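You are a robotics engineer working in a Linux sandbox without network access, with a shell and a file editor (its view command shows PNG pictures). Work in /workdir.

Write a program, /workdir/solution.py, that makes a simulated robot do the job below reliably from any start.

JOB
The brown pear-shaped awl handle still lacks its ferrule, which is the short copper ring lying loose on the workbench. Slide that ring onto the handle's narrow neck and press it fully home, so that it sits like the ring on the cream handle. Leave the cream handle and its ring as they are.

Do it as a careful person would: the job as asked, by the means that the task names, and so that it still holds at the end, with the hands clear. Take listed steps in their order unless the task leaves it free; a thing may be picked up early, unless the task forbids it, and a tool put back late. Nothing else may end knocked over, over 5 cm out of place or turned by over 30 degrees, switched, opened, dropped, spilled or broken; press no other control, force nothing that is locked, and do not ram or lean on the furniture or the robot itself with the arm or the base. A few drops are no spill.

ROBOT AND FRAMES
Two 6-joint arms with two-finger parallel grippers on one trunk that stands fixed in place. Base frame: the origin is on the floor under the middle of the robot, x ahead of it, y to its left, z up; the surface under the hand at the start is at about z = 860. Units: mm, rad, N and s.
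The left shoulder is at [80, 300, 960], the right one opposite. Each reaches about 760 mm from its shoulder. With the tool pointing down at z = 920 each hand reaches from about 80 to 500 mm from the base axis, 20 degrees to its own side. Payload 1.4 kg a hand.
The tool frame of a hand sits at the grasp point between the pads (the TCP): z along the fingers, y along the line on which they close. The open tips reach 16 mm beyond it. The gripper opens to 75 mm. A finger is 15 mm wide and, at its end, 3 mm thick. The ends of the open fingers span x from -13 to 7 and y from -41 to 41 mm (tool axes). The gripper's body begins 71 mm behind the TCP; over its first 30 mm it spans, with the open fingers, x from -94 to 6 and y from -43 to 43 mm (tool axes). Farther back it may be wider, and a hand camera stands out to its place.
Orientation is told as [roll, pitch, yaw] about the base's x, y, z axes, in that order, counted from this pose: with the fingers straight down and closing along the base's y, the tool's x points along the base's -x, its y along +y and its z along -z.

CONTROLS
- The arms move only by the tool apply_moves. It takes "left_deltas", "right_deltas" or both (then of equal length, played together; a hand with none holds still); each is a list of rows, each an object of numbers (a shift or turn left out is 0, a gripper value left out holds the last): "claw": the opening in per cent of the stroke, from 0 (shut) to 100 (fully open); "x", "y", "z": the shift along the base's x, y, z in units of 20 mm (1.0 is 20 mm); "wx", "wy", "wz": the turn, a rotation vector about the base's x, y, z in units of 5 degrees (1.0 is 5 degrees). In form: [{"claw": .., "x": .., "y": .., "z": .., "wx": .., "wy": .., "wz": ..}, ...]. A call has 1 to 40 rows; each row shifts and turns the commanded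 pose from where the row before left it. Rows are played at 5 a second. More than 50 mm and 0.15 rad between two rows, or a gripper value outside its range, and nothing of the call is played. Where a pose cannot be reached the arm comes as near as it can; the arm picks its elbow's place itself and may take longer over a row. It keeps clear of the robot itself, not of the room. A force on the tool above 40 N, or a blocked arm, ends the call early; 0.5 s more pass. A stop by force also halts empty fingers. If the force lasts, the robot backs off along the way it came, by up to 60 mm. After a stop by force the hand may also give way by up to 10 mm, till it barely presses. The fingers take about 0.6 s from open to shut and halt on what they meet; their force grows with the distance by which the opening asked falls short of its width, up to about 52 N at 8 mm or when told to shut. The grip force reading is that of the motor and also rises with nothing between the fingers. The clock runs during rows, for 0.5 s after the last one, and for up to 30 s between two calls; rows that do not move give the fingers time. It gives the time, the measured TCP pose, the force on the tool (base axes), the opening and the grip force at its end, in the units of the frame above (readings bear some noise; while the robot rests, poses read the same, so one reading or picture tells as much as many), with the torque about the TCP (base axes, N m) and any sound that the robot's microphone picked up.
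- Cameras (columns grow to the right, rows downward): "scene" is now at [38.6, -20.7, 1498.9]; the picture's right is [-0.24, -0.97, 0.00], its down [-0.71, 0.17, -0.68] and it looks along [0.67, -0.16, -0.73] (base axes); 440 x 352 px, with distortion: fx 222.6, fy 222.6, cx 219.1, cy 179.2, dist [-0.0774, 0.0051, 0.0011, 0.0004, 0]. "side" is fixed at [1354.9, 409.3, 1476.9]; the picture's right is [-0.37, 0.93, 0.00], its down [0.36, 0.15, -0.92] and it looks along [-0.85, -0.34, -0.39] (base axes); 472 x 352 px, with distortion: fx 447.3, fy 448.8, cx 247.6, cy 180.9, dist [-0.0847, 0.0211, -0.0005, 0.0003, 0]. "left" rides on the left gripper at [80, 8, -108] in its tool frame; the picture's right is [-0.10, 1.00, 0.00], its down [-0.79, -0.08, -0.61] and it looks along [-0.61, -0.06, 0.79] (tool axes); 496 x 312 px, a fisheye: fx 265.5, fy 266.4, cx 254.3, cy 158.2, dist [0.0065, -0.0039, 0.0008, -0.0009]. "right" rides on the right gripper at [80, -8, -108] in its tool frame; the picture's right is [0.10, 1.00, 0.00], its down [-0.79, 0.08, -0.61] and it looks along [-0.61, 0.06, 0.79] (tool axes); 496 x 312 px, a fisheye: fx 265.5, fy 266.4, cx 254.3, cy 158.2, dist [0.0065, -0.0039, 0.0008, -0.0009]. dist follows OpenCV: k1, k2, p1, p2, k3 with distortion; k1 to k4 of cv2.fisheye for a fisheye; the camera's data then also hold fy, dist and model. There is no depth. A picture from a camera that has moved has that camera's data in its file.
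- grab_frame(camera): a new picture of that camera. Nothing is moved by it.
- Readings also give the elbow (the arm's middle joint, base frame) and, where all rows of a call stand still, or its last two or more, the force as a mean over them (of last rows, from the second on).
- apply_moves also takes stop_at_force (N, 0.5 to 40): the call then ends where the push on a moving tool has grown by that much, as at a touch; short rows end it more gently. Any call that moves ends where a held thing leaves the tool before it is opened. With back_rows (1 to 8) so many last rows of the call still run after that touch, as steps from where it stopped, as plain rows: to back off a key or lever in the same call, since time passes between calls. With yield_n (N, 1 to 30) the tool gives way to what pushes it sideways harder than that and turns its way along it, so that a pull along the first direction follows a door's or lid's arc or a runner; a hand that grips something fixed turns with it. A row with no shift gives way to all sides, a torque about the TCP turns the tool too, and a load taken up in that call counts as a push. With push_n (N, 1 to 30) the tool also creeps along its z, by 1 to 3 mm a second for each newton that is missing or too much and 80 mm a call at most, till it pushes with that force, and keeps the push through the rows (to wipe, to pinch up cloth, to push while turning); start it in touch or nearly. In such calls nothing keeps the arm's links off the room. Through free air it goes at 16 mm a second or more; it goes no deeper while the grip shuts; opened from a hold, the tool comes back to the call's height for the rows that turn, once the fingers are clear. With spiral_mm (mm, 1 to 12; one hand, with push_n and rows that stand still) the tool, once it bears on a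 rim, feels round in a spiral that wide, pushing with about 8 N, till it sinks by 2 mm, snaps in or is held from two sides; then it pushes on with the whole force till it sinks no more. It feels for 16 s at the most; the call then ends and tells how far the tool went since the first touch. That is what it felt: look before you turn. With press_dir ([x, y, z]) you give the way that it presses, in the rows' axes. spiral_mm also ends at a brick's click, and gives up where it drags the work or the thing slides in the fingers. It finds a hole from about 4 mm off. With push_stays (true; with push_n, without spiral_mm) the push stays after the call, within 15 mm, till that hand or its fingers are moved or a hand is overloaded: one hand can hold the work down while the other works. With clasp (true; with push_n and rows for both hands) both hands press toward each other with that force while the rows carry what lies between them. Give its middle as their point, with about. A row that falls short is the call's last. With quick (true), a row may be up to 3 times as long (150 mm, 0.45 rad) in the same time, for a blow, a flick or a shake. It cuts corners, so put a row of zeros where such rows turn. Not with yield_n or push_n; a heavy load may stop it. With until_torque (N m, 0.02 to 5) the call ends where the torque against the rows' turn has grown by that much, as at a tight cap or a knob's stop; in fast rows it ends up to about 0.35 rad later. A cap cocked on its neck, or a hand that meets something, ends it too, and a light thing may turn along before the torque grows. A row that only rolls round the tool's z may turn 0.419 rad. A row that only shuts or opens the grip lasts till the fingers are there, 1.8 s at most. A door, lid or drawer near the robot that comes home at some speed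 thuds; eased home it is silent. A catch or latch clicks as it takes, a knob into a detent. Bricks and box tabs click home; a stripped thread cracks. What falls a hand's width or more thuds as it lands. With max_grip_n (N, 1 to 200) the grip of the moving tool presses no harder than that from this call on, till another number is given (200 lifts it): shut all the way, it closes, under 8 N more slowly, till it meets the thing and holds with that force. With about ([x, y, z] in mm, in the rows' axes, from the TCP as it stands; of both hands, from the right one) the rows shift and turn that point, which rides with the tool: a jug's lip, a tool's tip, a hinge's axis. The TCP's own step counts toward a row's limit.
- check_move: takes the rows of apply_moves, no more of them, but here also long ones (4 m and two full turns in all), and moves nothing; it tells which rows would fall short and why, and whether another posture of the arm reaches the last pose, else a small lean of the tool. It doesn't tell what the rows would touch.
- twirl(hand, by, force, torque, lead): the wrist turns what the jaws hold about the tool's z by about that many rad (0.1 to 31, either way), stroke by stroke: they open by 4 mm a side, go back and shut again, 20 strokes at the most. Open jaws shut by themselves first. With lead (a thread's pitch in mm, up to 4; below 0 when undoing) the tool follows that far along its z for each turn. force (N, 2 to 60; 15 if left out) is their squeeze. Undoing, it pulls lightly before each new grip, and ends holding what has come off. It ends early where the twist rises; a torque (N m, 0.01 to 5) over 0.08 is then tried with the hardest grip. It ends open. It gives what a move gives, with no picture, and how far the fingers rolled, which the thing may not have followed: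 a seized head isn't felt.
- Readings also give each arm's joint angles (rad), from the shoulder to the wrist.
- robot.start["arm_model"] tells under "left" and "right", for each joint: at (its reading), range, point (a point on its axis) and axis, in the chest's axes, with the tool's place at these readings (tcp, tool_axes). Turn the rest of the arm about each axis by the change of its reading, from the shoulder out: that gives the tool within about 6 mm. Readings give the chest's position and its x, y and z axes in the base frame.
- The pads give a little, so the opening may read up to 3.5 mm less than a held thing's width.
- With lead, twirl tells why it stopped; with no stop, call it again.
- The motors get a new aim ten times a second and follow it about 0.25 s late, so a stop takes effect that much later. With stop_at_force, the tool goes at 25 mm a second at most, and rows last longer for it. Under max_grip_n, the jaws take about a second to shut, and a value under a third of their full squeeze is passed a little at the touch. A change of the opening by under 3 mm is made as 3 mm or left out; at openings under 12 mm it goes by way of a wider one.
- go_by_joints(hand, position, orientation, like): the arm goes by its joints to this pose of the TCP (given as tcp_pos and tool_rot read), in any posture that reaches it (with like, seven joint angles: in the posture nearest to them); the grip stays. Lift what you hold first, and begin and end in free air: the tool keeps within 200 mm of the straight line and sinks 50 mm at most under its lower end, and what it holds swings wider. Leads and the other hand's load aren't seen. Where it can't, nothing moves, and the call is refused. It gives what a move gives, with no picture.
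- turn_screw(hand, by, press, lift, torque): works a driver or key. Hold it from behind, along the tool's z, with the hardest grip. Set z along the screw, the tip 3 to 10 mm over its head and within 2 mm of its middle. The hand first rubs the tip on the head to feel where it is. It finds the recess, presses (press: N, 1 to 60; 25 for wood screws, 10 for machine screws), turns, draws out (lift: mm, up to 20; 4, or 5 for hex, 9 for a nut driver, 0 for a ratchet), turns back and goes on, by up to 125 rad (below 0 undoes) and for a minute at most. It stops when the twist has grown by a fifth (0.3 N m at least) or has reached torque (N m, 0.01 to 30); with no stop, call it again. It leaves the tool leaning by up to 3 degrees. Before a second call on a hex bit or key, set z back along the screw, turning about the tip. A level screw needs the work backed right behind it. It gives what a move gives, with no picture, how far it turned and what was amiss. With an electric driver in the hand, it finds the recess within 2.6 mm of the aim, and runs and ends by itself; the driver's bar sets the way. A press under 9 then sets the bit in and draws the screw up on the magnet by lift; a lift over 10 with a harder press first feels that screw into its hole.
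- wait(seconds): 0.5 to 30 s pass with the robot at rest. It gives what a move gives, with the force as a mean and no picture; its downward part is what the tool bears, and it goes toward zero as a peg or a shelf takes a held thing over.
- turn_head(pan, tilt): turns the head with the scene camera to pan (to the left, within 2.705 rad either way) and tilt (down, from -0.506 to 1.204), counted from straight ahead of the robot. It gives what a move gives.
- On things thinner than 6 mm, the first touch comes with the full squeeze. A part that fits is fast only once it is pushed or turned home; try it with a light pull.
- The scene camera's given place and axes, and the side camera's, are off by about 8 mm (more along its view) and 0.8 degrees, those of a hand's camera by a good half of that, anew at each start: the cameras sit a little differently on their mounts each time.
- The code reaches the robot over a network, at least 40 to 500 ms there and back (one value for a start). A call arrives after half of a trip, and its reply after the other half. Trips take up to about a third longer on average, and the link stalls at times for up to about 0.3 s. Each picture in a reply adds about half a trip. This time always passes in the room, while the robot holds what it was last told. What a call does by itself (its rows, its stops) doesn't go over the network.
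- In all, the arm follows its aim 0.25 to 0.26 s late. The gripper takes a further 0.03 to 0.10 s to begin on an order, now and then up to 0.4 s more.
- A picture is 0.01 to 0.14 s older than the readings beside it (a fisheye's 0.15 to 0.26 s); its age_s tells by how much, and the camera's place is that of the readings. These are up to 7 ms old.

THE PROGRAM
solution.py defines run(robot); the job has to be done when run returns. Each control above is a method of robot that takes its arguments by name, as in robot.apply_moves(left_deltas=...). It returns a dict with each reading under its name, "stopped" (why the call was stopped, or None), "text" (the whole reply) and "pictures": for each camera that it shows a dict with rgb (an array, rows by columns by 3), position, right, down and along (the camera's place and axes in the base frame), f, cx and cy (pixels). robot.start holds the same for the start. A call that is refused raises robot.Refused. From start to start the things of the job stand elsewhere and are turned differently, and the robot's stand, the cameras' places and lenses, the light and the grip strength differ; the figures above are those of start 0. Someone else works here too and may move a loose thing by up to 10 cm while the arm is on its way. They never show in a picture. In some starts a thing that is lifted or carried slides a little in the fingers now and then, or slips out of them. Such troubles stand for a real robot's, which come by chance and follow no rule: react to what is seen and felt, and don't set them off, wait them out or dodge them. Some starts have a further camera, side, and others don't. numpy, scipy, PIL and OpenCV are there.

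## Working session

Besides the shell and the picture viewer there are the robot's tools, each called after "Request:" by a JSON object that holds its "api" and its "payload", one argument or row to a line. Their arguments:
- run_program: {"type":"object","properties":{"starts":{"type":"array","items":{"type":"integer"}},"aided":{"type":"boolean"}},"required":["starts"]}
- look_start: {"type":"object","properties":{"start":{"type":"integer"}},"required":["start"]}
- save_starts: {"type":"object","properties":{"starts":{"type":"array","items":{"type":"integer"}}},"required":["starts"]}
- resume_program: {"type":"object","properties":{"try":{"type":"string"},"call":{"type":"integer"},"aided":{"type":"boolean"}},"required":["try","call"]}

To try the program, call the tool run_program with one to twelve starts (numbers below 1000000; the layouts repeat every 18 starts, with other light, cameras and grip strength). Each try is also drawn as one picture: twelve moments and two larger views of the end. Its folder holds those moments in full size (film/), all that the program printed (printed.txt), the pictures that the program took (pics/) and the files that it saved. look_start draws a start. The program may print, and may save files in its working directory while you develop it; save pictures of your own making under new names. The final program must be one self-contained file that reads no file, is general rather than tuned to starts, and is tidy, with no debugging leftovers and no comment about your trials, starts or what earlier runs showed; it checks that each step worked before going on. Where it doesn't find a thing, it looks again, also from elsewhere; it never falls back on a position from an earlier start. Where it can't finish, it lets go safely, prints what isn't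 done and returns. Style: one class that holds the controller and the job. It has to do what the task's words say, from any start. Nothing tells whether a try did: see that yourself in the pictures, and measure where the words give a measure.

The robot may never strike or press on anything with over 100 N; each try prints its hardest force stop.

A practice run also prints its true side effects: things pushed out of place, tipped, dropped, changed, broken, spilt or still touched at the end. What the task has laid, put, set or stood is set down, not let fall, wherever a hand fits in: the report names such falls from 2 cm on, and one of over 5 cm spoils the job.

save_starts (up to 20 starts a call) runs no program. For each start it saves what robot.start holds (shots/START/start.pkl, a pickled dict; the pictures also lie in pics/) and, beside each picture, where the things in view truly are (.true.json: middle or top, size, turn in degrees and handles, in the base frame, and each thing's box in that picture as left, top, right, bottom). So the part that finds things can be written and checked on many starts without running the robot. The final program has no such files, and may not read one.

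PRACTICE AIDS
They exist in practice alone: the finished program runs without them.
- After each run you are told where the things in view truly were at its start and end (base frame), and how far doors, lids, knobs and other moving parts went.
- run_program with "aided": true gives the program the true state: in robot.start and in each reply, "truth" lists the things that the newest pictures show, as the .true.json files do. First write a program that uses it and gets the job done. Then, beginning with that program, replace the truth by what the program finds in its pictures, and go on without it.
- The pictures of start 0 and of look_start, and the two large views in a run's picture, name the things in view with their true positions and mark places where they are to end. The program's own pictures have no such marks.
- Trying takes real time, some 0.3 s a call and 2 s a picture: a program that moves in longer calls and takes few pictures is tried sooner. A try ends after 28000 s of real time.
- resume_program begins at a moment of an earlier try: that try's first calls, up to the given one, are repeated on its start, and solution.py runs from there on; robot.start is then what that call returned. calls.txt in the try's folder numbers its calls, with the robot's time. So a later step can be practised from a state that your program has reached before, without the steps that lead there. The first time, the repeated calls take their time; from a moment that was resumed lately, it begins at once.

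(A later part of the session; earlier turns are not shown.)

```bash
cd /workdir && cat part_job.py | head -420
```

```text
# ---------------------------------------------------------------- the robot

HANDS = ("right", "left")
JOINTS = [0, 1, 3, 4, 5, 6]
STIFFNESS = np.array([80e3, 80e3, 80e3, 10e3, 10e3, 10e3])  # of the joints, N mm / rad
SLACK = np.array([4.5, 13, 9, 7, 5.5, 5]) / 1000            # lead that overcomes their friction, rad
FLEX = 0.07                                                 # give of the links beside that of the joints
STOP_PUSH = 3.0                                             # what is left of a hard push that was stopped
FINGERS_DOWN = np.diag([-1.0, 1.0, -1.0])
TIP = np.array([5.0, 0.0, 15.5])                            # lowest corner of a tilted finger, tool axes
FINGER = [(16, -5, 1.5), (4, -13.5, 4.1), (-11, -24, 6.7),  # sections of a finger: z, least x, thickness
          (-26, -34, 12.8), (-41, -45, 19.2), (-62, -60, 29)]
STROKE = 75.0

# Distances from the shoulder: the farthest grips, and where the wrist can still press straight down.
RING_REACH, HANDLE_REACH, PRESS_REACH, WORK_RADIUS = 670, 735, 545, 505
PARKED, LOOKOUTS = -0.35, (0.0, -0.35, 0.3)                 # swings of a raised arm toward the middle, rad
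CLEARANCE = 10.0                                            # of the carried handle over the bench
HOVER = np.array([-4.5, 0, 5])                              # the ring from the neck's end: out, left, up
HOOKS = ((8, 4), (9, 6), (7, 3), (10, 4), (6, 5), (8, 8))   # the ring's lean in degrees, and its drag
RIM_Z = TOP_Z + 1.5                                         # of a ring that is on the neck but not home


class FerruleJob:
    """Drives the two soft arms by their cameras and fits the ferrule."""

    def __init__(self, robot):
        self.robot = robot
        self.reading = robot.start
        chest, chest_axes = np.array(robot.start["chest position"]), np.array(robot.start["chest axes"])
        self.arm = {}
        for hand in HANDS:
            model = robot.start["arm_model"][hand]
            self.arm[hand] = {
                "at": np.array(model["at"])[JOINTS],
                "range": np.array(model["range"])[JOINTS],
                "axes": unit(np.array(model["axis"])[JOINTS] @ chest_axes),
                "points": np.array(model["point"])[JOINTS] @ chest_axes + chest,
                "tcp": np.array(model["tcp"]) @ chest_axes + chest,
                "tool": Rot.from_matrix((np.array(model["tool_axes"]) @ chest_axes).T).as_matrix()}
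        self.aim = {hand: self.angles(hand) for hand in HANDS}  # the command, as joint angles
        self.doubt = {hand: 1.0 for hand in HANDS}              # its variance, beside that of one move
        self.mount = {hand: np.zeros(3) for hand in HANDS}
        self.plumb = {hand: UP for hand in HANDS}               # the vertical as read, in bearings
        self.fitter, self.helper = HANDS
        self.held = None      # the ring's pose in the fitter's tool axes
        self.spot = None      # where the ring was first picked up
        self.misses = []      # where a ring was seen from afar but not from near
        self.empty_grips = 0
        self.handle = None    # where the handle was last seen or stood
        self.home = None      # where the handle stood before it was carried
        self.ring_on = False
        self.snapped = False

    # ------------------------------------------------------------ kinematics

    def forward(self, hand, angles):
        """Tool position, rotation and Jacobian at the joint angles."""
        arm = self.arm[hand]
        rotation, shift, axes, points = np.eye(3), np.zeros(3), [], []
        for axis, point, angle in zip(arm["axes"], arm["points"], angles - arm["at"]):
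            axes.append(rotation @ axis)
            points.append(rotation @ point + shift)
            joint = turn(axis * angle)
            shift, rotation = shift + rotation @ (point - joint @ point), rotation @ joint
        position = rotation @ arm["tcp"] + shift
        return position, rotation @ arm["tool"], np.hstack([np.cross(axes, position - points), axes]).T

    def inverse(self, hand, position, rotation, angles):
        """The joint angles nearest to a tool pose, and by how much they miss it."""
        weight = np.array([1, 1, 1, 200, 200, 200])
        for _ in range(40):
            at, turned, jacobian = self.forward(hand, angles)
            miss = np.r_[position - at, turn_between(turned, rotation)] * weight
            if np.linalg.norm(miss) < 1e-3:
                break
            jacobian = jacobian * weight[:, None]
            step = np.linalg.solve(jacobian.T @ jacobian + 50 * np.eye(6), jacobian.T @ miss)
            angles = np.clip(angles + step / max(1, np.abs(step).max() / 0.3), *self.arm[hand]["range"].T)
        return angles, np.linalg.norm(miss)

    def pose(self, hand):
        rotation = Rot.from_euler("xyz", self.reading[hand + "_tool_rot"]).as_matrix()
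        return np.array(self.reading[hand + "_tcp_pos"]), rotation @ FINGERS_DOWN

    def angles(self, hand):
        return self.inverse(hand, *self.pose(hand), np.array(self.reading[hand + "_joint angles"])[JOINTS])[0]

    def opening(self, hand):
        return self.reading[hand + "_grip_width"]

    def radius(self, hand, place):
        return np.linalg.norm((place - self.arm[hand]["points"][0])[..., :2], axis=-1)

    def bearings(self, hand, place, up=UP):
        """The ways out from the shoulder, to the left and up at a place."""
        left = unit(np.cross(up, (place - self.arm[hand]["points"][0]) * [1, 1, 0]))
        return np.array([np.cross(left, up), left, up])

    def posture(self, hand, place, tilt, up=UP):
        """The tool's rotation with the fingers tilted outward from straight down by so many degrees."""
        return self.bearings(hand, place, up).T @ turn([0, -np.radians(tilt), 0]) @ FINGERS_DOWN

    def least_tilt(self, hand, place, tilts, up=UP, spare=20):
        """The first of the tilts with which the hand reaches a place with some to spare, or the last."""
        beyond = place + spare * self.bearings(hand, place)[0]
        for tilt in tilts:
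            if self.inverse(hand, beyond, self.posture(hand, place, tilt, up), self.arm[hand]["at"])[1] < 0.5:
                return tilt
        return tilts[-1]

    # ------------------------------------------------------------ motion

    def play(self, hand, aims, opening=None):
        """Lead the commanded pose through joint aims. Tells whether that ran to its end."""
        poses = [self.forward(hand, q)[:2] for q in (self.aim[hand], *aims)]
        rows = []
        for (start, before), (end, after) in zip(poses, poses[1:]):
            step = np.r_[(end - start) / 20, np.degrees(turn_between(before, after)) / 5]
            parts = int(max(np.linalg.norm(step[:3]) / 2.4, np.linalg.norm(step[3:]) / 1.6)) + 1
            rows += [dict(zip(("x", "y", "z", "wx", "wy", "wz"), (step / parts).tolist()))] * parts
        rows.append({"x": 0})
        if opening is not None:
            rows[0] = dict(rows[0], claw=100 * opening / STROKE)
        for first in range(0, len(rows), 40):
            self.reading = self.robot.apply_moves(**{hand + "_deltas": rows[first:first + 40]})
            self.snapped |= "snap" in self.reading["text"]
            if self.reading["stopped"]:
                self.aim[hand], self.doubt[hand] = self.angles(hand), 10.0
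                return False
        self.aim[hand] = aims[-1]
        return True

    def grip(self, hand, opening):
        self.reading = self.robot.apply_moves(**{hand + "_deltas": [{"claw": 100 * opening / STROKE}, {"x": 0}]})

    def load(self, hand, angles, up=UP):
        """The lead of the joints that makes the tool press down with one newton."""
        return -up @ self.forward(hand, angles)[2][:3] / STIFFNESS

    def move(self, hand, position, rotation=None, opening=None, push=0.0, touching=False, pace=30):
        """Go straight to a pose, each joint led by its slack, pressing down with push on the way."""
        start, before = self.pose(hand)
        swing = np.zeros(3) if rotation is None else turn_between(before, rotation)
        count = int(max(np.linalg.norm(position - start), 300 * np.linalg.norm(swing)) / pace) + 2
        shares = np.linspace(0, 1, count + 1)
        shares -= 0.1 * np.sin(2 * np.pi * shares)
        path = [self.angles(hand)]
        for share in shares[1:]:
            path.append(self.inverse(hand, start + share * (position - start), turn(share * swing) @ before, path[-1])[0])
        ways = np.diff(path, axis=0) / np.diff(shares)[:, None]
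        ways = np.vstack([ways, ways[-1]])
        aims = [q + SLACK * np.tanh(way / 0.002) + push * self.load(hand, q) for q, way in zip(path, ways)]
        if not self.play(hand, aims, opening):
            return False
        self.doubt[hand] += 0.01 + np.linalg.norm(position - start) / 600
        if not touching:
            now = self.angles(hand)
            moved = (np.abs(ways[-1]) > 0.004) & (np.abs(now - path[0]) > 0.002)
            self.doubt[hand] /= 1 + self.doubt[hand]
            self.aim[hand] = self.aim[hand] - self.doubt[hand] * moved * (path[-1] - now)
        return True

    def shift(self, hand, step, **options):
        return self.move(hand, self.pose(hand)[0] + step, **options)

    def back_off(self, hand, distance):
        """Draw the fingers back along themselves."""
        self.shift(hand, -distance * self.pose(hand)[1][:, 2])

    def nudge(self, hand, way, distances):
        """Lead the joints a way with just enough to start them, and on by each of some distances."""
        angles = self.angles(hand)
        rate = np.linalg.solve(self.forward(hand, angles)[2], np.r_[way, 0, 0, 0])
        for distance in distances:
            self.play(hand, [angles + SLACK * np.tanh(rate / 0.0005) + distance * rate])
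            yield self.pose(hand)[0]

    def raise_arm(self, hand, swing=PARKED):
        """Hold the hand high and near its shoulder, from where it overlooks the bench."""
        azimuth = (0.4 + swing) * (1 if hand == "right" else -1)
        place = self.arm[hand]["points"][0] + 400 * np.array([np.cos(azimuth), np.sin(azimuth), 0])
        place[2] = BENCH_Z + 220
        position = self.pose(hand)[0]
        rise = BENCH_Z + TOP_Z + 50 - position[2]
        if rise > 0:
            self.shift(hand, [-0.4 * rise, 0, rise] @ self.bearings(hand, position))
        if np.linalg.norm(place - position) > 25:
            self.move(hand, place, self.posture(hand, place, 24), STROKE, pace=40)

    # ------------------------------------------------------------ seeing

    def look(self, hand):
        """A picture from the hand's camera, with its border, the gripper and a held ring masked."""
        pic = dict(self.robot.grab_frame(camera=hand)["pictures"][hand])
        position, rotation = self.pose(hand)
        pic["position"] = np.array(pic["position"]) + rotation @ self.mount[hand]
        pic["image"] = pic["rgb"].astype(np.float32)
        pic["mask"] = np.ones(pic["image"].shape[:2], np.float32)
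        pic["mask"][4:int(project(pic, position + rotation @ [-47, 0, -44])[1]), 4:-4] = 0
        for side in (1, -1):
            for sections in zip(FINGER, FINGER[1:]):
                corners = [[x, side * (self.opening(hand) / 2 + y), z] for z, back, thickness in sections
                           for x, y in ((back, 0), (6.8, 0), (6.8, thickness))]
                cover(pic, position + corners @ rotation.T)
        if self.holds_ring(hand):
            self.measure_held_ring(pic, hand)
            ring, axis = self.ring_in_hand(hand)
            angle = np.arange(12)[:, None] * np.pi / 6
            across, along = axes_seen(pic, ring, axis)[2:]
            circle = ring + (RING_R + 0.3) * (np.cos(angle) * across + np.sin(angle) * along)
            cover(pic, np.vstack([circle, circle + RING_H * axis]))
        return pic

    def calibrate(self, hand):
        self.mount[hand] += mount_shift(self.look(hand), *self.pose(hand), self.opening(hand))

    def holds_ring(self, hand):
        return hand == self.fitter and self.held is not None and 12 < self.opening(hand) < 17.5

    def holds_handle(self):
        return 15 < self.opening(self.helper) < 26

    def ring_in_hand(self, hand):
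        position, rotation = self.pose(hand)
        return position + rotation @ self.held[0], rotation @ self.held[1]

    def measure_held_ring(self, pic, hand):
        """Follow the ring if it has slid in the fingers."""
        position, rotation = self.pose(hand)
        foot, axis = self.ring_in_hand(hand)
        tops = cone(pic, foot + RING_H * axis, 3.5, 0.4, (1,))
        likeliest = tops[ring_score(pic, tops, axis).argmax()] - RING_H * axis
        guesses = [foot, likeliest] if np.linalg.norm(likeliest - foot) > 1.0 else [foot]
        fits = [fit_ring(pic, guess, axis, doubt=(0.05, 2.0)) for guess in guesses]
        foot, axis, quality, _ = max(fits, key=lambda fit: fit[2])
        change = (foot - position) @ rotation - self.held[0]
        self.note("held", (foot - position) @ rotation, axis @ rotation, quality)
        if quality > 0.85 and abs(change[1] + self.held[0][1]) < 3:
            share = 0.4 if np.linalg.norm(change) < 1.5 else 1.0
            self.held = (self.held[0] + change * [share, 0.2, share],
                         unit(self.held[1] + 0.4 * (axis @ rotation * [1, 0, 1] - self.held[1])))

    def see_ring(self, pic, foot, up, degrees):
        """The pose of a ring that stands within some degrees of where it is expected, or None."""
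        top = foot + RING_H * up
        distance = np.linalg.norm(top - pic["position"])
        tops = cone(pic, top, degrees, 1.0, (0.88, 1, 1.14))
        tops = tops[~hidden(pic, tops)]
        best, found = 0.84, None
        for place, score in peaks(unit(tops - pic["position"]) * distance, ring_score(pic, tops, up), 3, 5):
            if score < 0.03 or best > 0.955:
                break
            guess = pic["position"] + 0.92 * place - RING_H * up  # from too near, it shrinks onto the outline
            foot, axis = fit_ring(pic, guess, up, rounds=5)[:2]
            foot, axis, quality, _ = fit_ring(pic, foot + RING_H / 2 * (axis - up), up)
            self.note("ring", foot, axis, quality, score)
            if quality > best and abs(foot[2] - BENCH_Z) < 45 and axis[2] > np.cos(np.radians(16)):
                best, found = quality, (foot, axis)
        if found is not None:
            sight = found[0] + RING_H * found[1] - pic["position"]
            change = np.linalg.norm(sight) - distance
            if abs(change) > degrees ** 2 / 2:  # a faint rim makes the ring look small, a glare large
                foot = pic["position"] + unit(sight) * (distance + min(change / 2, 0)) - RING_H * up
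                found = fit_ring(pic, foot, up, doubt=(0.05, 1.0))[:2]
                self.note("gated", change, found[0])
        return found

    def neck(self):
        return RING_R if self.ring_on else NECK_R

    def see_handle(self, pic, foot, up, degrees, doubt=4.0):
        """The pose of the handle if it stands within some degrees of where it is expected, or None."""
        def fit(guess, rough=True):
            place, axis, quality = fit_handle(pic, guess, up, self.neck(), doubt, rough)
            return place, axis, quality - max(0, mottle(pic, place, axis) - 0.06)

        fits = [fit(foot)]
        if degrees > 2:
            feet = cone(pic, foot + 40 * up, degrees, 2.0, (0.87, 1, 1.15)) - 40 * up
            fits += [fit(guess) for guess, _ in peaks(feet, handle_score(pic, feet, up), 3, 12)]
        if max(quality for _, _, quality in fits) < 0.22:  # before wood of its own colour only its edges show
            feet = cone(pic, foot + 40 * up, max(degrees, 1.5), 1 + degrees / 10, (0.94, 1, 1.06)) - 40 * up
            fits += [fit(guess, False) for guess, _ in peaks(feet, outline_score(pic, feet, up, self.neck()), 4, 8)]
        foot, axis, quality = max(fits, key=lambda fit: fit[2])
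        self.note("handle", foot, axis, quality)
        return (foot, axis) if quality > 0.145 else None

    def within_reach(self, places, reach):
        return np.minimum(*(self.radius(hand, places) for hand in HANDS)) < reach

    def find_rings(self, pic):
        """Feet of what may be the loose ring, each with a merit: hopeless below 0, sure above 1."""
        tops = level(pic, BENCH_Z + RING_H, 0.7)
        tops = tops[~hidden(pic, tops) & self.within_reach(tops, RING_REACH + 40)]
        for top, score in peaks(tops, ring_score(pic, tops, UP), 4, 30):
            foot, _, quality, _ = fit_ring(pic, top - RING_H * UP, UP, rounds=6)
            merit = (score - 0.1 - max(0, 0.9 - quality) - 0.01 * max(0, abs(foot[2] - BENCH_Z) - 30)) / 0.32
            self.note("ring?", foot, score, quality, merit)
            yield merit / (1 + sum(np.linalg.norm(foot - miss) < 40 for miss in self.misses)), foot

    def find_handles(self, pic):
        """Feet of what may be the brown handle, each with a merit: hopeless below 0, sure above 1."""
        feet = level(pic, BENCH_Z + 40, 2.5) - 40 * UP
        feet = feet[~hidden(pic, feet + 30 * UP) & self.within_reach(feet, HANDLE_REACH + 60)]
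        for place, score in peaks(feet, handle_score(pic, feet, UP), 6, 40):
            foot, axis, quality = fit_handle(pic, place, UP, self.neck(), 2.0)
            doubts = 1.5 * max(0, 0.08 - brownness(pic, foot, axis)) + 0.005 * max(0, abs(foot[2] - BENCH_Z) - 30)
            self.note("handle?", foot, score, quality, brownness(pic, foot, axis), (quality + score - doubts - 0.15) / 0.14)
            if self.within_reach(foot, HANDLE_REACH + 20):
                yield (quality + score - doubts - 0.15) / 0.14, foot

    def search(self, find, first):
        """Look over the bench from one place after another, with the first hand and then the
        other if that is free, till a find is sure. Gives the best find and the hand that saw it."""
        best, found = 0.0, (None, None)
        for hand in [first] + [hand for hand in HANDS if hand != first and not self.holds_ring(hand)]:
            for swing in LOOKOUTS:
                self.raise_arm(hand, swing)
                for merit, foot in find(self.look(hand)):
                    if merit > best:
                        best, found = merit, (foot, hand)
                if best > 1:
                    break
            if best < 1 or hand != first:
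                self.raise_arm(hand)
            if best > 0.5:
                break
        return found

    def find_handle(self):
        foot = self.search(self.find_handles, self.helper)[0]
        self.handle = self.handle if foot is None else foot
        return foot is not None

    # ------------------------------------------------------------ picking up and setting down

    def approach(self, hand, see, foot, grasp, opening, tolerance):
        """Close in on a part along the fingers, measuring it at each step. Gives its pose, or None
        if it is lost from sight. grasp(foot, up) is the hand's pose at the part."""
        up, back, degrees = UP, 130.0, 10.0
        for k in range(14):
            goal, rotation = grasp(foot, up)
            moved = self.move(hand, goal - back * rotation[:, 2], rotation, opening)
            seen = see(self.look(hand), foot, up, degrees) if moved else None
            if seen is None:
                break
            foot, up = seen[0], unit(min(k, 2) * up + seen[1])
            position, rotation = self.pose(hand)
            miss = grasp(foot, up)[0] - position
            self.note("miss", self.bearings(hand, foot, up) @ miss)
            if np.linalg.norm(self.bearings(hand, foot, up) @ miss / tolerance) < 1 + 0.04 * k:
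                return foot, up
            astray, ahead = np.hypot(*(miss @ rotation)[:2]), miss @ rotation[:, 2]
            back = max(ahead, 45) if astray > 8 + 0.2 * ahead else 0.0 if ahead < 22 else 0.36 * ahead
            degrees = 5.0 if ahead > 60 else 3.0
        self.back_off(hand, max(10, 100 - back))
        return None

    def set_down(self, hand, place, opening):
        """Lower what the hand holds till it stands, let go and draw back. Gives the hand's place
        as it let go."""
        rotation = self.pose(hand)[1]
        for _ in range(10):
            height = self.pose(hand)[0][2]
            self.move(hand, np.r_[place[:2], height - 9], rotation, touching=True, pace=5)
            self.note("lowered", self.pose(hand)[0][2] - height, self.pose(hand)[0][2] - place[2])
            if height - self.pose(hand)[0][2] < 3.5:
                break
        position = self.pose(hand)[0]
        self.shift(hand, 1.0 * UP, touching=True)
        self.grip(hand, opening)
        self.back_off(hand, 100)
        return position

    def work_place(self, ring):
        """Where the handle is to stand for the fitting: where it is if the fitter can press there,
        or else on the bare bench where the ring lay, as far in as is needed."""
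        if self.radius(self.fitter, self.handle) < PRESS_REACH:
            return self.handle
        inward = np.clip(self.radius(self.fitter, ring) - WORK_RADIUS, 0, 85)
        return ring - inward * self.bearings(self.fitter, ring)[0]

    def take_ring(self, foot):
        """Grip the ring by its upper part, so that its lower end stays free, and lift it."""
        hand = self.fitter
        work = self.work_place(foot if self.spot is None else self.spot)
        least = self.least_tilt(hand, np.r_[work[:2], BENCH_Z + TOP_Z + 22], range(26, 45), spare=35) + 4
        tip = TIP - [0, 0, 2.5 * min(self.empty_grips // 2, 2)]

        def grasp(foot, up):
            rotation = self.posture(hand, foot, self.least_tilt(hand, foot + 20 * up, range(least, 50), up, 15), up)
            return foot + [-2.5, 0, 5] @ self.bearings(hand, foot, up) - rotation @ tip, rotation

        found = self.approach(hand, self.see_ring, foot, grasp, 38.0, [2.5, 2.5, 1.6])
        if found is None:
            self.misses.append(foot)
            return False
        foot, up = found
        position, rotation = self.pose(hand)
        self.held = (foot - position) @ rotation * [1, 0, 1], unit(up @ rotation * [1, 0, 1])
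        self.plumb[hand] = self.bearings(hand, foot) @ up
        self.spot = foot if self.spot is None else self.spot
        self.grip(hand, 0)
        if not self.holds_ring(hand):
            self.held, self.empty_grips = None, self.empty_grips + 1
            self.grip(hand, 38.0)
        self.shift(hand, 20 * up, pace=10)
        return self.holds_ring(hand)

    def carry_ring(self, place):
        """Bring the held ring upright to a place."""
        hand = self.fitter
        up = self.plumb[hand] @ self.bearings(hand, place)
        rotation = self.posture(hand, place, self.ring_tilt(), up)
        self.move(hand, place - rotation @ self.held[0], rotation, pace=15)

    def ring_tilt(self):
        """The tilt of the fingers at which the held ring is upright."""
```

```bash
cd /workdir && sed -n 420,745p part_job.py
```

```text
        """The tilt of the fingers at which the held ring is upright."""
        return np.degrees(np.arctan2(-self.held[1][0], -self.held[1][2]))

    def hold_ring_aside(self):
        """Hold the ring low over the bench beside its spot, away from the helper and the handle."""
        hand = self.fitter
        aside = self.spot + [-25, 125 if hand == "left" else -125, 0] @ self.bearings(hand, self.spot)
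        if np.linalg.norm((aside - self.handle)[:2]) < 90:
            aside = self.spot
        height = self.ring_in_hand(hand)[0][2]
        if height > aside[2] + 35:
            self.carry_ring(np.r_[aside[:2], height])
        self.carry_ring(aside + 20 * UP)

    def lay_ring_down(self):
        if self.holds_ring(self.fitter):
            self.hold_ring_aside()
            self.set_down(self.fitter, self.pose(self.fitter)[0], 38.0)
        self.held = None

    def take_handle(self, goal):
        """Grip the handle by its waist, with fingers tilted so that they also reach the goal.
        Gives its pose, or None."""
        hand = self.helper
        farthest = max(self.handle, goal, key=lambda place: self.radius(hand, place))
        tilt = self.least_tilt(hand, np.r_[farthest[:2], BENCH_Z + TOP_Z], range(48, 70, 2), spare=35)

        def grasp(foot, up):
            out = self.bearings(hand, foot)[0]
            return foot + WAIST_Z * up + 3 * out, self.posture(hand, foot, tilt, unit(up - (up @ out) * out))

        found = self.approach(hand, self.see_handle, self.handle, grasp, STROKE, [3.5, 2, 2.5])
        if found is not None:
            self.grip(hand, 0)
            self.note("gripped", self.opening(hand))
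            self.home = found[0] if self.home is None else self.home
        return found

    def carry_handle(self, foot, up, goal):
        """Carry the gripped handle low and slowly toward the goal, watching it in the fingers, and
        stand it down: there, or as soon as it slides. Tells whether it stands at the goal."""
        hand = self.helper
        start, rotation = self.pose(hand)
        waist, axis, heights = (foot + WAIST_Z * up - start) @ rotation, up @ rotation, []
        way = (goal - foot) * [1, 1, 0]
        for share in np.linspace(0, 1, int(np.linalg.norm(way) / 60) + 2):
            place = start + share * way
            turned = self.bearings(hand, place).T @ self.bearings(hand, start) @ rotation
            if not (self.holds_handle() and self.move(hand, place + CLEARANCE * UP, turned, pace=7)):
                break
            position, turned = self.pose(hand)
            seen = self.see_handle(self.look(hand), position + turned @ (waist - WAIST_Z * axis), turned @ axis, 3.5, 2.0)
            if seen is not None:
                heights.append(seen[0][2] - position[2])
                self.note("carried", heights[-1])
                if heights[-1] < heights[0] - 4:
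                    break
        position = self.pose(hand)[0]
        if self.holds_handle():
            position = self.set_down(hand, place if np.linalg.norm(place - position) < 20 else position, STROKE)
        else:
            self.grip(hand, STROKE)
            self.back_off(hand, 100)
        self.handle = foot + (position - start) * [1, 1, 0]
        seen = self.see_handle(self.look(hand), self.handle, up, 8.0)
        return seen is not None and np.linalg.norm((seen[0] - goal)[:2]) < 22

    def bring_handle(self, goal):
        """Stand the handle at the goal, taking it anew as often as needed. Tells whether it is there."""
        for _ in range(6):
            found = self.take_handle(goal) if self.radius(self.helper, self.handle) < HANDLE_REACH else None
            if found is None and not self.find_handle():
                break
            if found is not None and self.carry_handle(*found, goal):
                return True
        return False

    # ------------------------------------------------------------ fitting the ring

    def slide_on(self):
        """Hook the leaning ring's low edge on the neck, then right it so that it drops on.
        Gives the handle's foot once the ring is on the neck, or None."""
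        hand = self.fitter
        top = self.handle * [1, 1, 0] + (BENCH_Z + TOP_Z) * UP
        up = self.plumb[hand] @ self.bearings(hand, top)
        ways = self.bearings(hand, top, up)
        farther = 2.0  # than the camera judges the handle to be; the ring's touch on the neck tells more

        def bring(place, lean, **options):
            rotation = self.posture(hand, top, self.ring_tilt() + lean, up)
            self.move(hand, place - rotation @ self.held[0], rotation, **options)

        def offset(end):
            return ways @ (self.ring_in_hand(hand)[0] - end)

        def neck_end(degrees=0.0, doubt=0.5):
            pic = self.look(hand)
            sight = unit(top - pic["position"])
            seen = self.see_handle(pic, top - farther * sight - TOP_Z * up, up, degrees, doubt)
            if seen is None or not self.holds_ring(hand):
                raise LookupError
            return seen[0] + TOP_Z * seen[1] + farther * sight

        try:
            ring = self.ring_in_hand(hand)[0]
            rise = max(0, top[2] + 35 - ring[2])
            self.carry_ring(ring + [-0.8 * rise, 0, rise] @ self.bearings(hand, ring))
            bring(top + [-65, 0, 45] @ ways, 0, pace=20)
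            top = neck_end(15.0)
            ways = self.bearings(hand, top, up)
            bring(top + [-35, 0, 28] @ ways, 0, pace=20)
            top = neck_end(5.0)
            bring(top + [-12, 0, 14] @ ways, 0, pace=15)
            top = upright = neck_end(3.0)
            bring(top + [-10, 0, 12] @ ways, HOOKS[0][0], pace=15)
            top = neck_end(3.0)
            righting = upright - top
            self.note("righting", ways @ righting)
            for lean, drag in 2 * HOOKS:
                for k in range(5):
                    bring(top + HOVER @ ways, lean, pace=10)
                    top = neck_end()
                    self.note("at", offset(top))
                    if np.all(np.abs(offset(top) - HOVER) < [2, 1.6 + 0.2 * k, 3.5]):
                        break
                aside = offset(top)[1]
                bring(top + [HOVER[0], aside, -2.2] @ ways, lean, touching=True, pace=4)
                bring(top + [drag, aside, -1.2] @ ways, lean, touching=True, pace=3)
                self.note("dragged", offset(top))
                start = self.pose(hand)[0]
                for position in self.nudge(hand, up, np.arange(-1.6, 4, 0.45)):
                    if (position - start) @ up > 0.25:
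                        break
                self.note("eased", offset(top))
                angles = self.angles(hand)
                load = self.load(hand, angles, up)
                self.play(hand, [angles + SLACK * np.tanh(load / 0.001) + k * load for k in (0.5, 1.0, 1.5)])
                self.note("pushed", offset(top))
                bring(top + righting - 4 * up, -4, push=1.5, touching=True, pace=10)
                end = neck_end(3.0, 2.0)
                self.note("righted", offset(end), lean, drag)
                if -9 < offset(end)[2] < -4:
                    bring(end - 11 * up, 0, push=2.0, touching=True, pace=6)
                    end = neck_end(3.0, 2.0)
                    self.note("deeper", offset(end))
                if offset(end)[2] < -6 and np.hypot(*offset(end)[:2]) < 5:
                    return end - TOP_Z * up
                if offset(end)[2] > -6:
                    farther = np.clip(farther - 1.7 * (offset(end)[2] - 1.0), -8, 13)
                    self.note("farther", farther)
                self.shift(hand, (8 - offset(end)[2]) * up, touching=True, pace=8)
                bring(top + [-8, 0, 9] @ ways, lean, pace=15)
                top = neck_end(3.0)
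            self.back_off(hand, 40)
            self.lay_ring_down()
        except LookupError:
            pass
        return None

    def hover(self, height, degrees):
        """Hold the nearly shut fingertips so high over the neck and measure the handle again.
        Gives the picture and the handle's pose in it, which is None if it is not seen."""
        hand = self.fitter
        up = self.plumb[hand] @ self.bearings(hand, self.handle)
        rim = self.handle + RIM_Z * up
        rotation = self.posture(hand, rim, self.least_tilt(hand, rim + 30 * UP, range(22, 50, 2), spare=35), up)
        if self.opening(hand) > 14:
            self.move(hand, rim + [-15, 0, 40] @ self.bearings(hand, rim) - rotation @ TIP, rotation)
            self.grip(hand, 11.3)
        self.move(hand, rim + height * up - rotation @ TIP, rotation, pace=15)
        pic = self.look(hand)
        seen = self.see_handle(pic, self.handle, up, degrees, 0.5)
        if seen is not None:
            self.handle = seen[0] + RIM_Z * (seen[1] - up)
        return pic, seen

    def recess(self):
        """How far the neck's end lies below the rim of the ring on it. None if no ring is seen there."""
        pic, seen = self.hover(22, 8.0)
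        if seen is None or not wears_ring(pic, *seen):
            return None
        foot, axis = seen
        depth = fit_ring(pic, foot + (SHOULDER_Z + 1) * axis, axis, 0.8, doubt=(2.0, 1.0))[3]
        self.note("recess", depth)
        return depth

    def stand_over_ring(self, up):
        """Bring the fingertips just over the ring's rim. Gives their offset from it, or None."""
        hand = self.fitter
        for height in (20, 10, 4, 4, 4, 4, 4):
            if self.hover(height, 8.0 if height > 10 else 3.0)[1] is None:
                return None
            position, rotation = self.pose(hand)
            miss = self.bearings(hand, self.handle, up) @ (position + rotation @ TIP - self.handle - RIM_Z * up)
            self.note("over", miss)
            if miss[2] < 7 and abs(miss[0]) < 2.5 and abs(miss[1]) < 0.8:
                break
        return miss

    def press(self, miss, up, force):
        """Stand the fingertips on the rim and press straight down, leading each joint by what it gives."""
        hand = self.fitter
        self.shift(hand, [-miss[0], 0, -miss[2] - 1.5] @ self.bearings(hand, self.pose(hand)[0], up), touching=True, pace=4)
        start, rotation = self.pose(hand)
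        angles = self.angles(hand)
        jacobian, load = self.forward(hand, angles)[2], self.load(hand, angles, up)
        aim, now = angles + SLACK * np.tanh(load / 0.001), 0
        for then in (3, 8, 13, force, 13, 5, 0):
            drift = (start + FLEX * now * jacobian[:3] @ load - self.pose(hand)[0]) * [1, 1, 0]
            drift *= max(0, 1 - 2.0 / (np.linalg.norm(drift) + 1e-6))
            change = (1 + FLEX) * (then - now) * load + 0.7 * np.linalg.solve(jacobian, np.r_[drift, 0, 0, 0])
            parts = 3 + abs(then - now) // 4
            if not self.play(hand, [aim + change * (k + 1) / parts for k in range(parts)]):
                self.aim[hand] = self.aim[hand] + STOP_PUSH * load
                break
            aim, now = aim + change, then
            self.note("press", now, self.bearings(hand, start, up) @ (self.pose(hand)[0] - start))
        self.move(hand, start + 22 * up, rotation, pace=8)

    # ------------------------------------------------------------ the job
    # Each step gives what held it up, or None.

    def locate_handle(self):
        if self.holds_ring(self.fitter):
            self.hold_ring_aside()
            if self.find_handle():
                return None
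        self.lay_ring_down()
        self.raise_arm(self.fitter)
        return None if self.find_handle() else "the brown handle was not found standing"

    def fetch_ring(self):
        """Find the ring, share the work out between the hands and pick the ring up."""
        self.raise_arm(self.helper)
        if self.ring_on or self.holds_ring(self.fitter):
            return None
        ring, seer = self.search(self.find_rings, self.fitter)
        if ring is None:
            if self.spot is not None and self.radius(self.fitter, self.handle) < RING_REACH:
                self.ring_on = self.recess() is not None
            return None if self.ring_on else "the loose ring was not found"
        self.fitter, self.helper = min(HANDS, HANDS[::-1], key=lambda hands: max(
            self.radius(hands[0], ring) - RING_REACH + 20, self.radius(hands[1], self.handle) - HANDLE_REACH))
        self.raise_arm(self.helper)
        if seer != self.fitter:
            ring = self.search(self.find_rings, self.fitter)[0]
            self.raise_arm(self.helper)
        if ring is None or self.radius(self.fitter, ring) > RING_REACH + 20:
            return "the ring is out of reach"
        return None if self.take_ring(ring) else "the ring was not picked up"

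    def fetch_handle(self):
        """Have the helper stand the handle where the fitter can work on it."""
        goal = self.work_place(self.spot)
        if np.linalg.norm((goal - self.handle)[:2]) < 30:
            return None
        if self.holds_ring(self.fitter):
            self.hold_ring_aside()
        brought = self.bring_handle(goal)
        self.raise_arm(self.helper)
        return None if brought else "the handle was not brought within reach"

    def put_ring_on(self):
        hand = self.fitter
        if self.ring_on:
            return None
        if not self.holds_ring(hand):
            return "the ring slipped from the fingers"
        foot = self.slide_on()
        if foot is None:
            self.back_off(hand, 40)
            return "the ring did not go onto the neck"
        self.play(hand, [self.angles(hand)])
        self.grip(hand, 32)
        self.back_off(hand, 40)
        self.held, self.handle, self.ring_on = None, foot, True
        return None

    def press_home(self):
        """Press the ring down till it snaps home or is seen to sit level with the neck's end."""
        up = self.plumb[self.fitter] @ self.bearings(self.fitter, self.handle)
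        self.snapped = False
        for force in (26, 32, 36):
            miss = self.stand_over_ring(up)
            if miss is None:
                return "the handle was lost from sight"
            self.press(miss, up, force)
            depth = self.recess()
            if depth is None or depth < (1.1 if self.snapped else 0.5):
                break
        if self.snapped or depth is not None and depth < 0.5:
            return None
        self.ring_on = depth is not None
        return "the ring was not pressed home"

    def fit_ferrule(self):
        """Go through the steps, and after a setback take them up again from what is found."""
        for hand in HANDS:
            self.raise_arm(hand)
            self.calibrate(hand)
        for _ in range(8):
            trouble = (self.locate_handle() or self.fetch_ring() or self.fetch_handle()
                       or self.put_ring_on() or self.press_home())
            self.note("trouble", trouble)
            if trouble is None:
                break
        return trouble

    def return_handle(self):
        self.lay_ring_down()
        self.raise_arm(self.fitter)
        if self.home is None or self.bring_handle(self.home):
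            return None
        return "the handle does not stand in its place"

    def run(self):
        try:
            troubles = [self.fit_ferrule(), self.return_handle()]
        except self.robot.Refused as refusal:
            troubles = [f"the robot refused a call ({refusal})"]
            self.lay_ring_down()
            if self.holds_handle():
                self.set_down(self.helper, self.pose(self.helper)[0], STROKE)
        for hand in HANDS:
            self.raise_arm(hand)
        print(f"Not done: {'; '.join(filter(None, troubles))}." if any(troubles) else "The ring is pressed home.")
```

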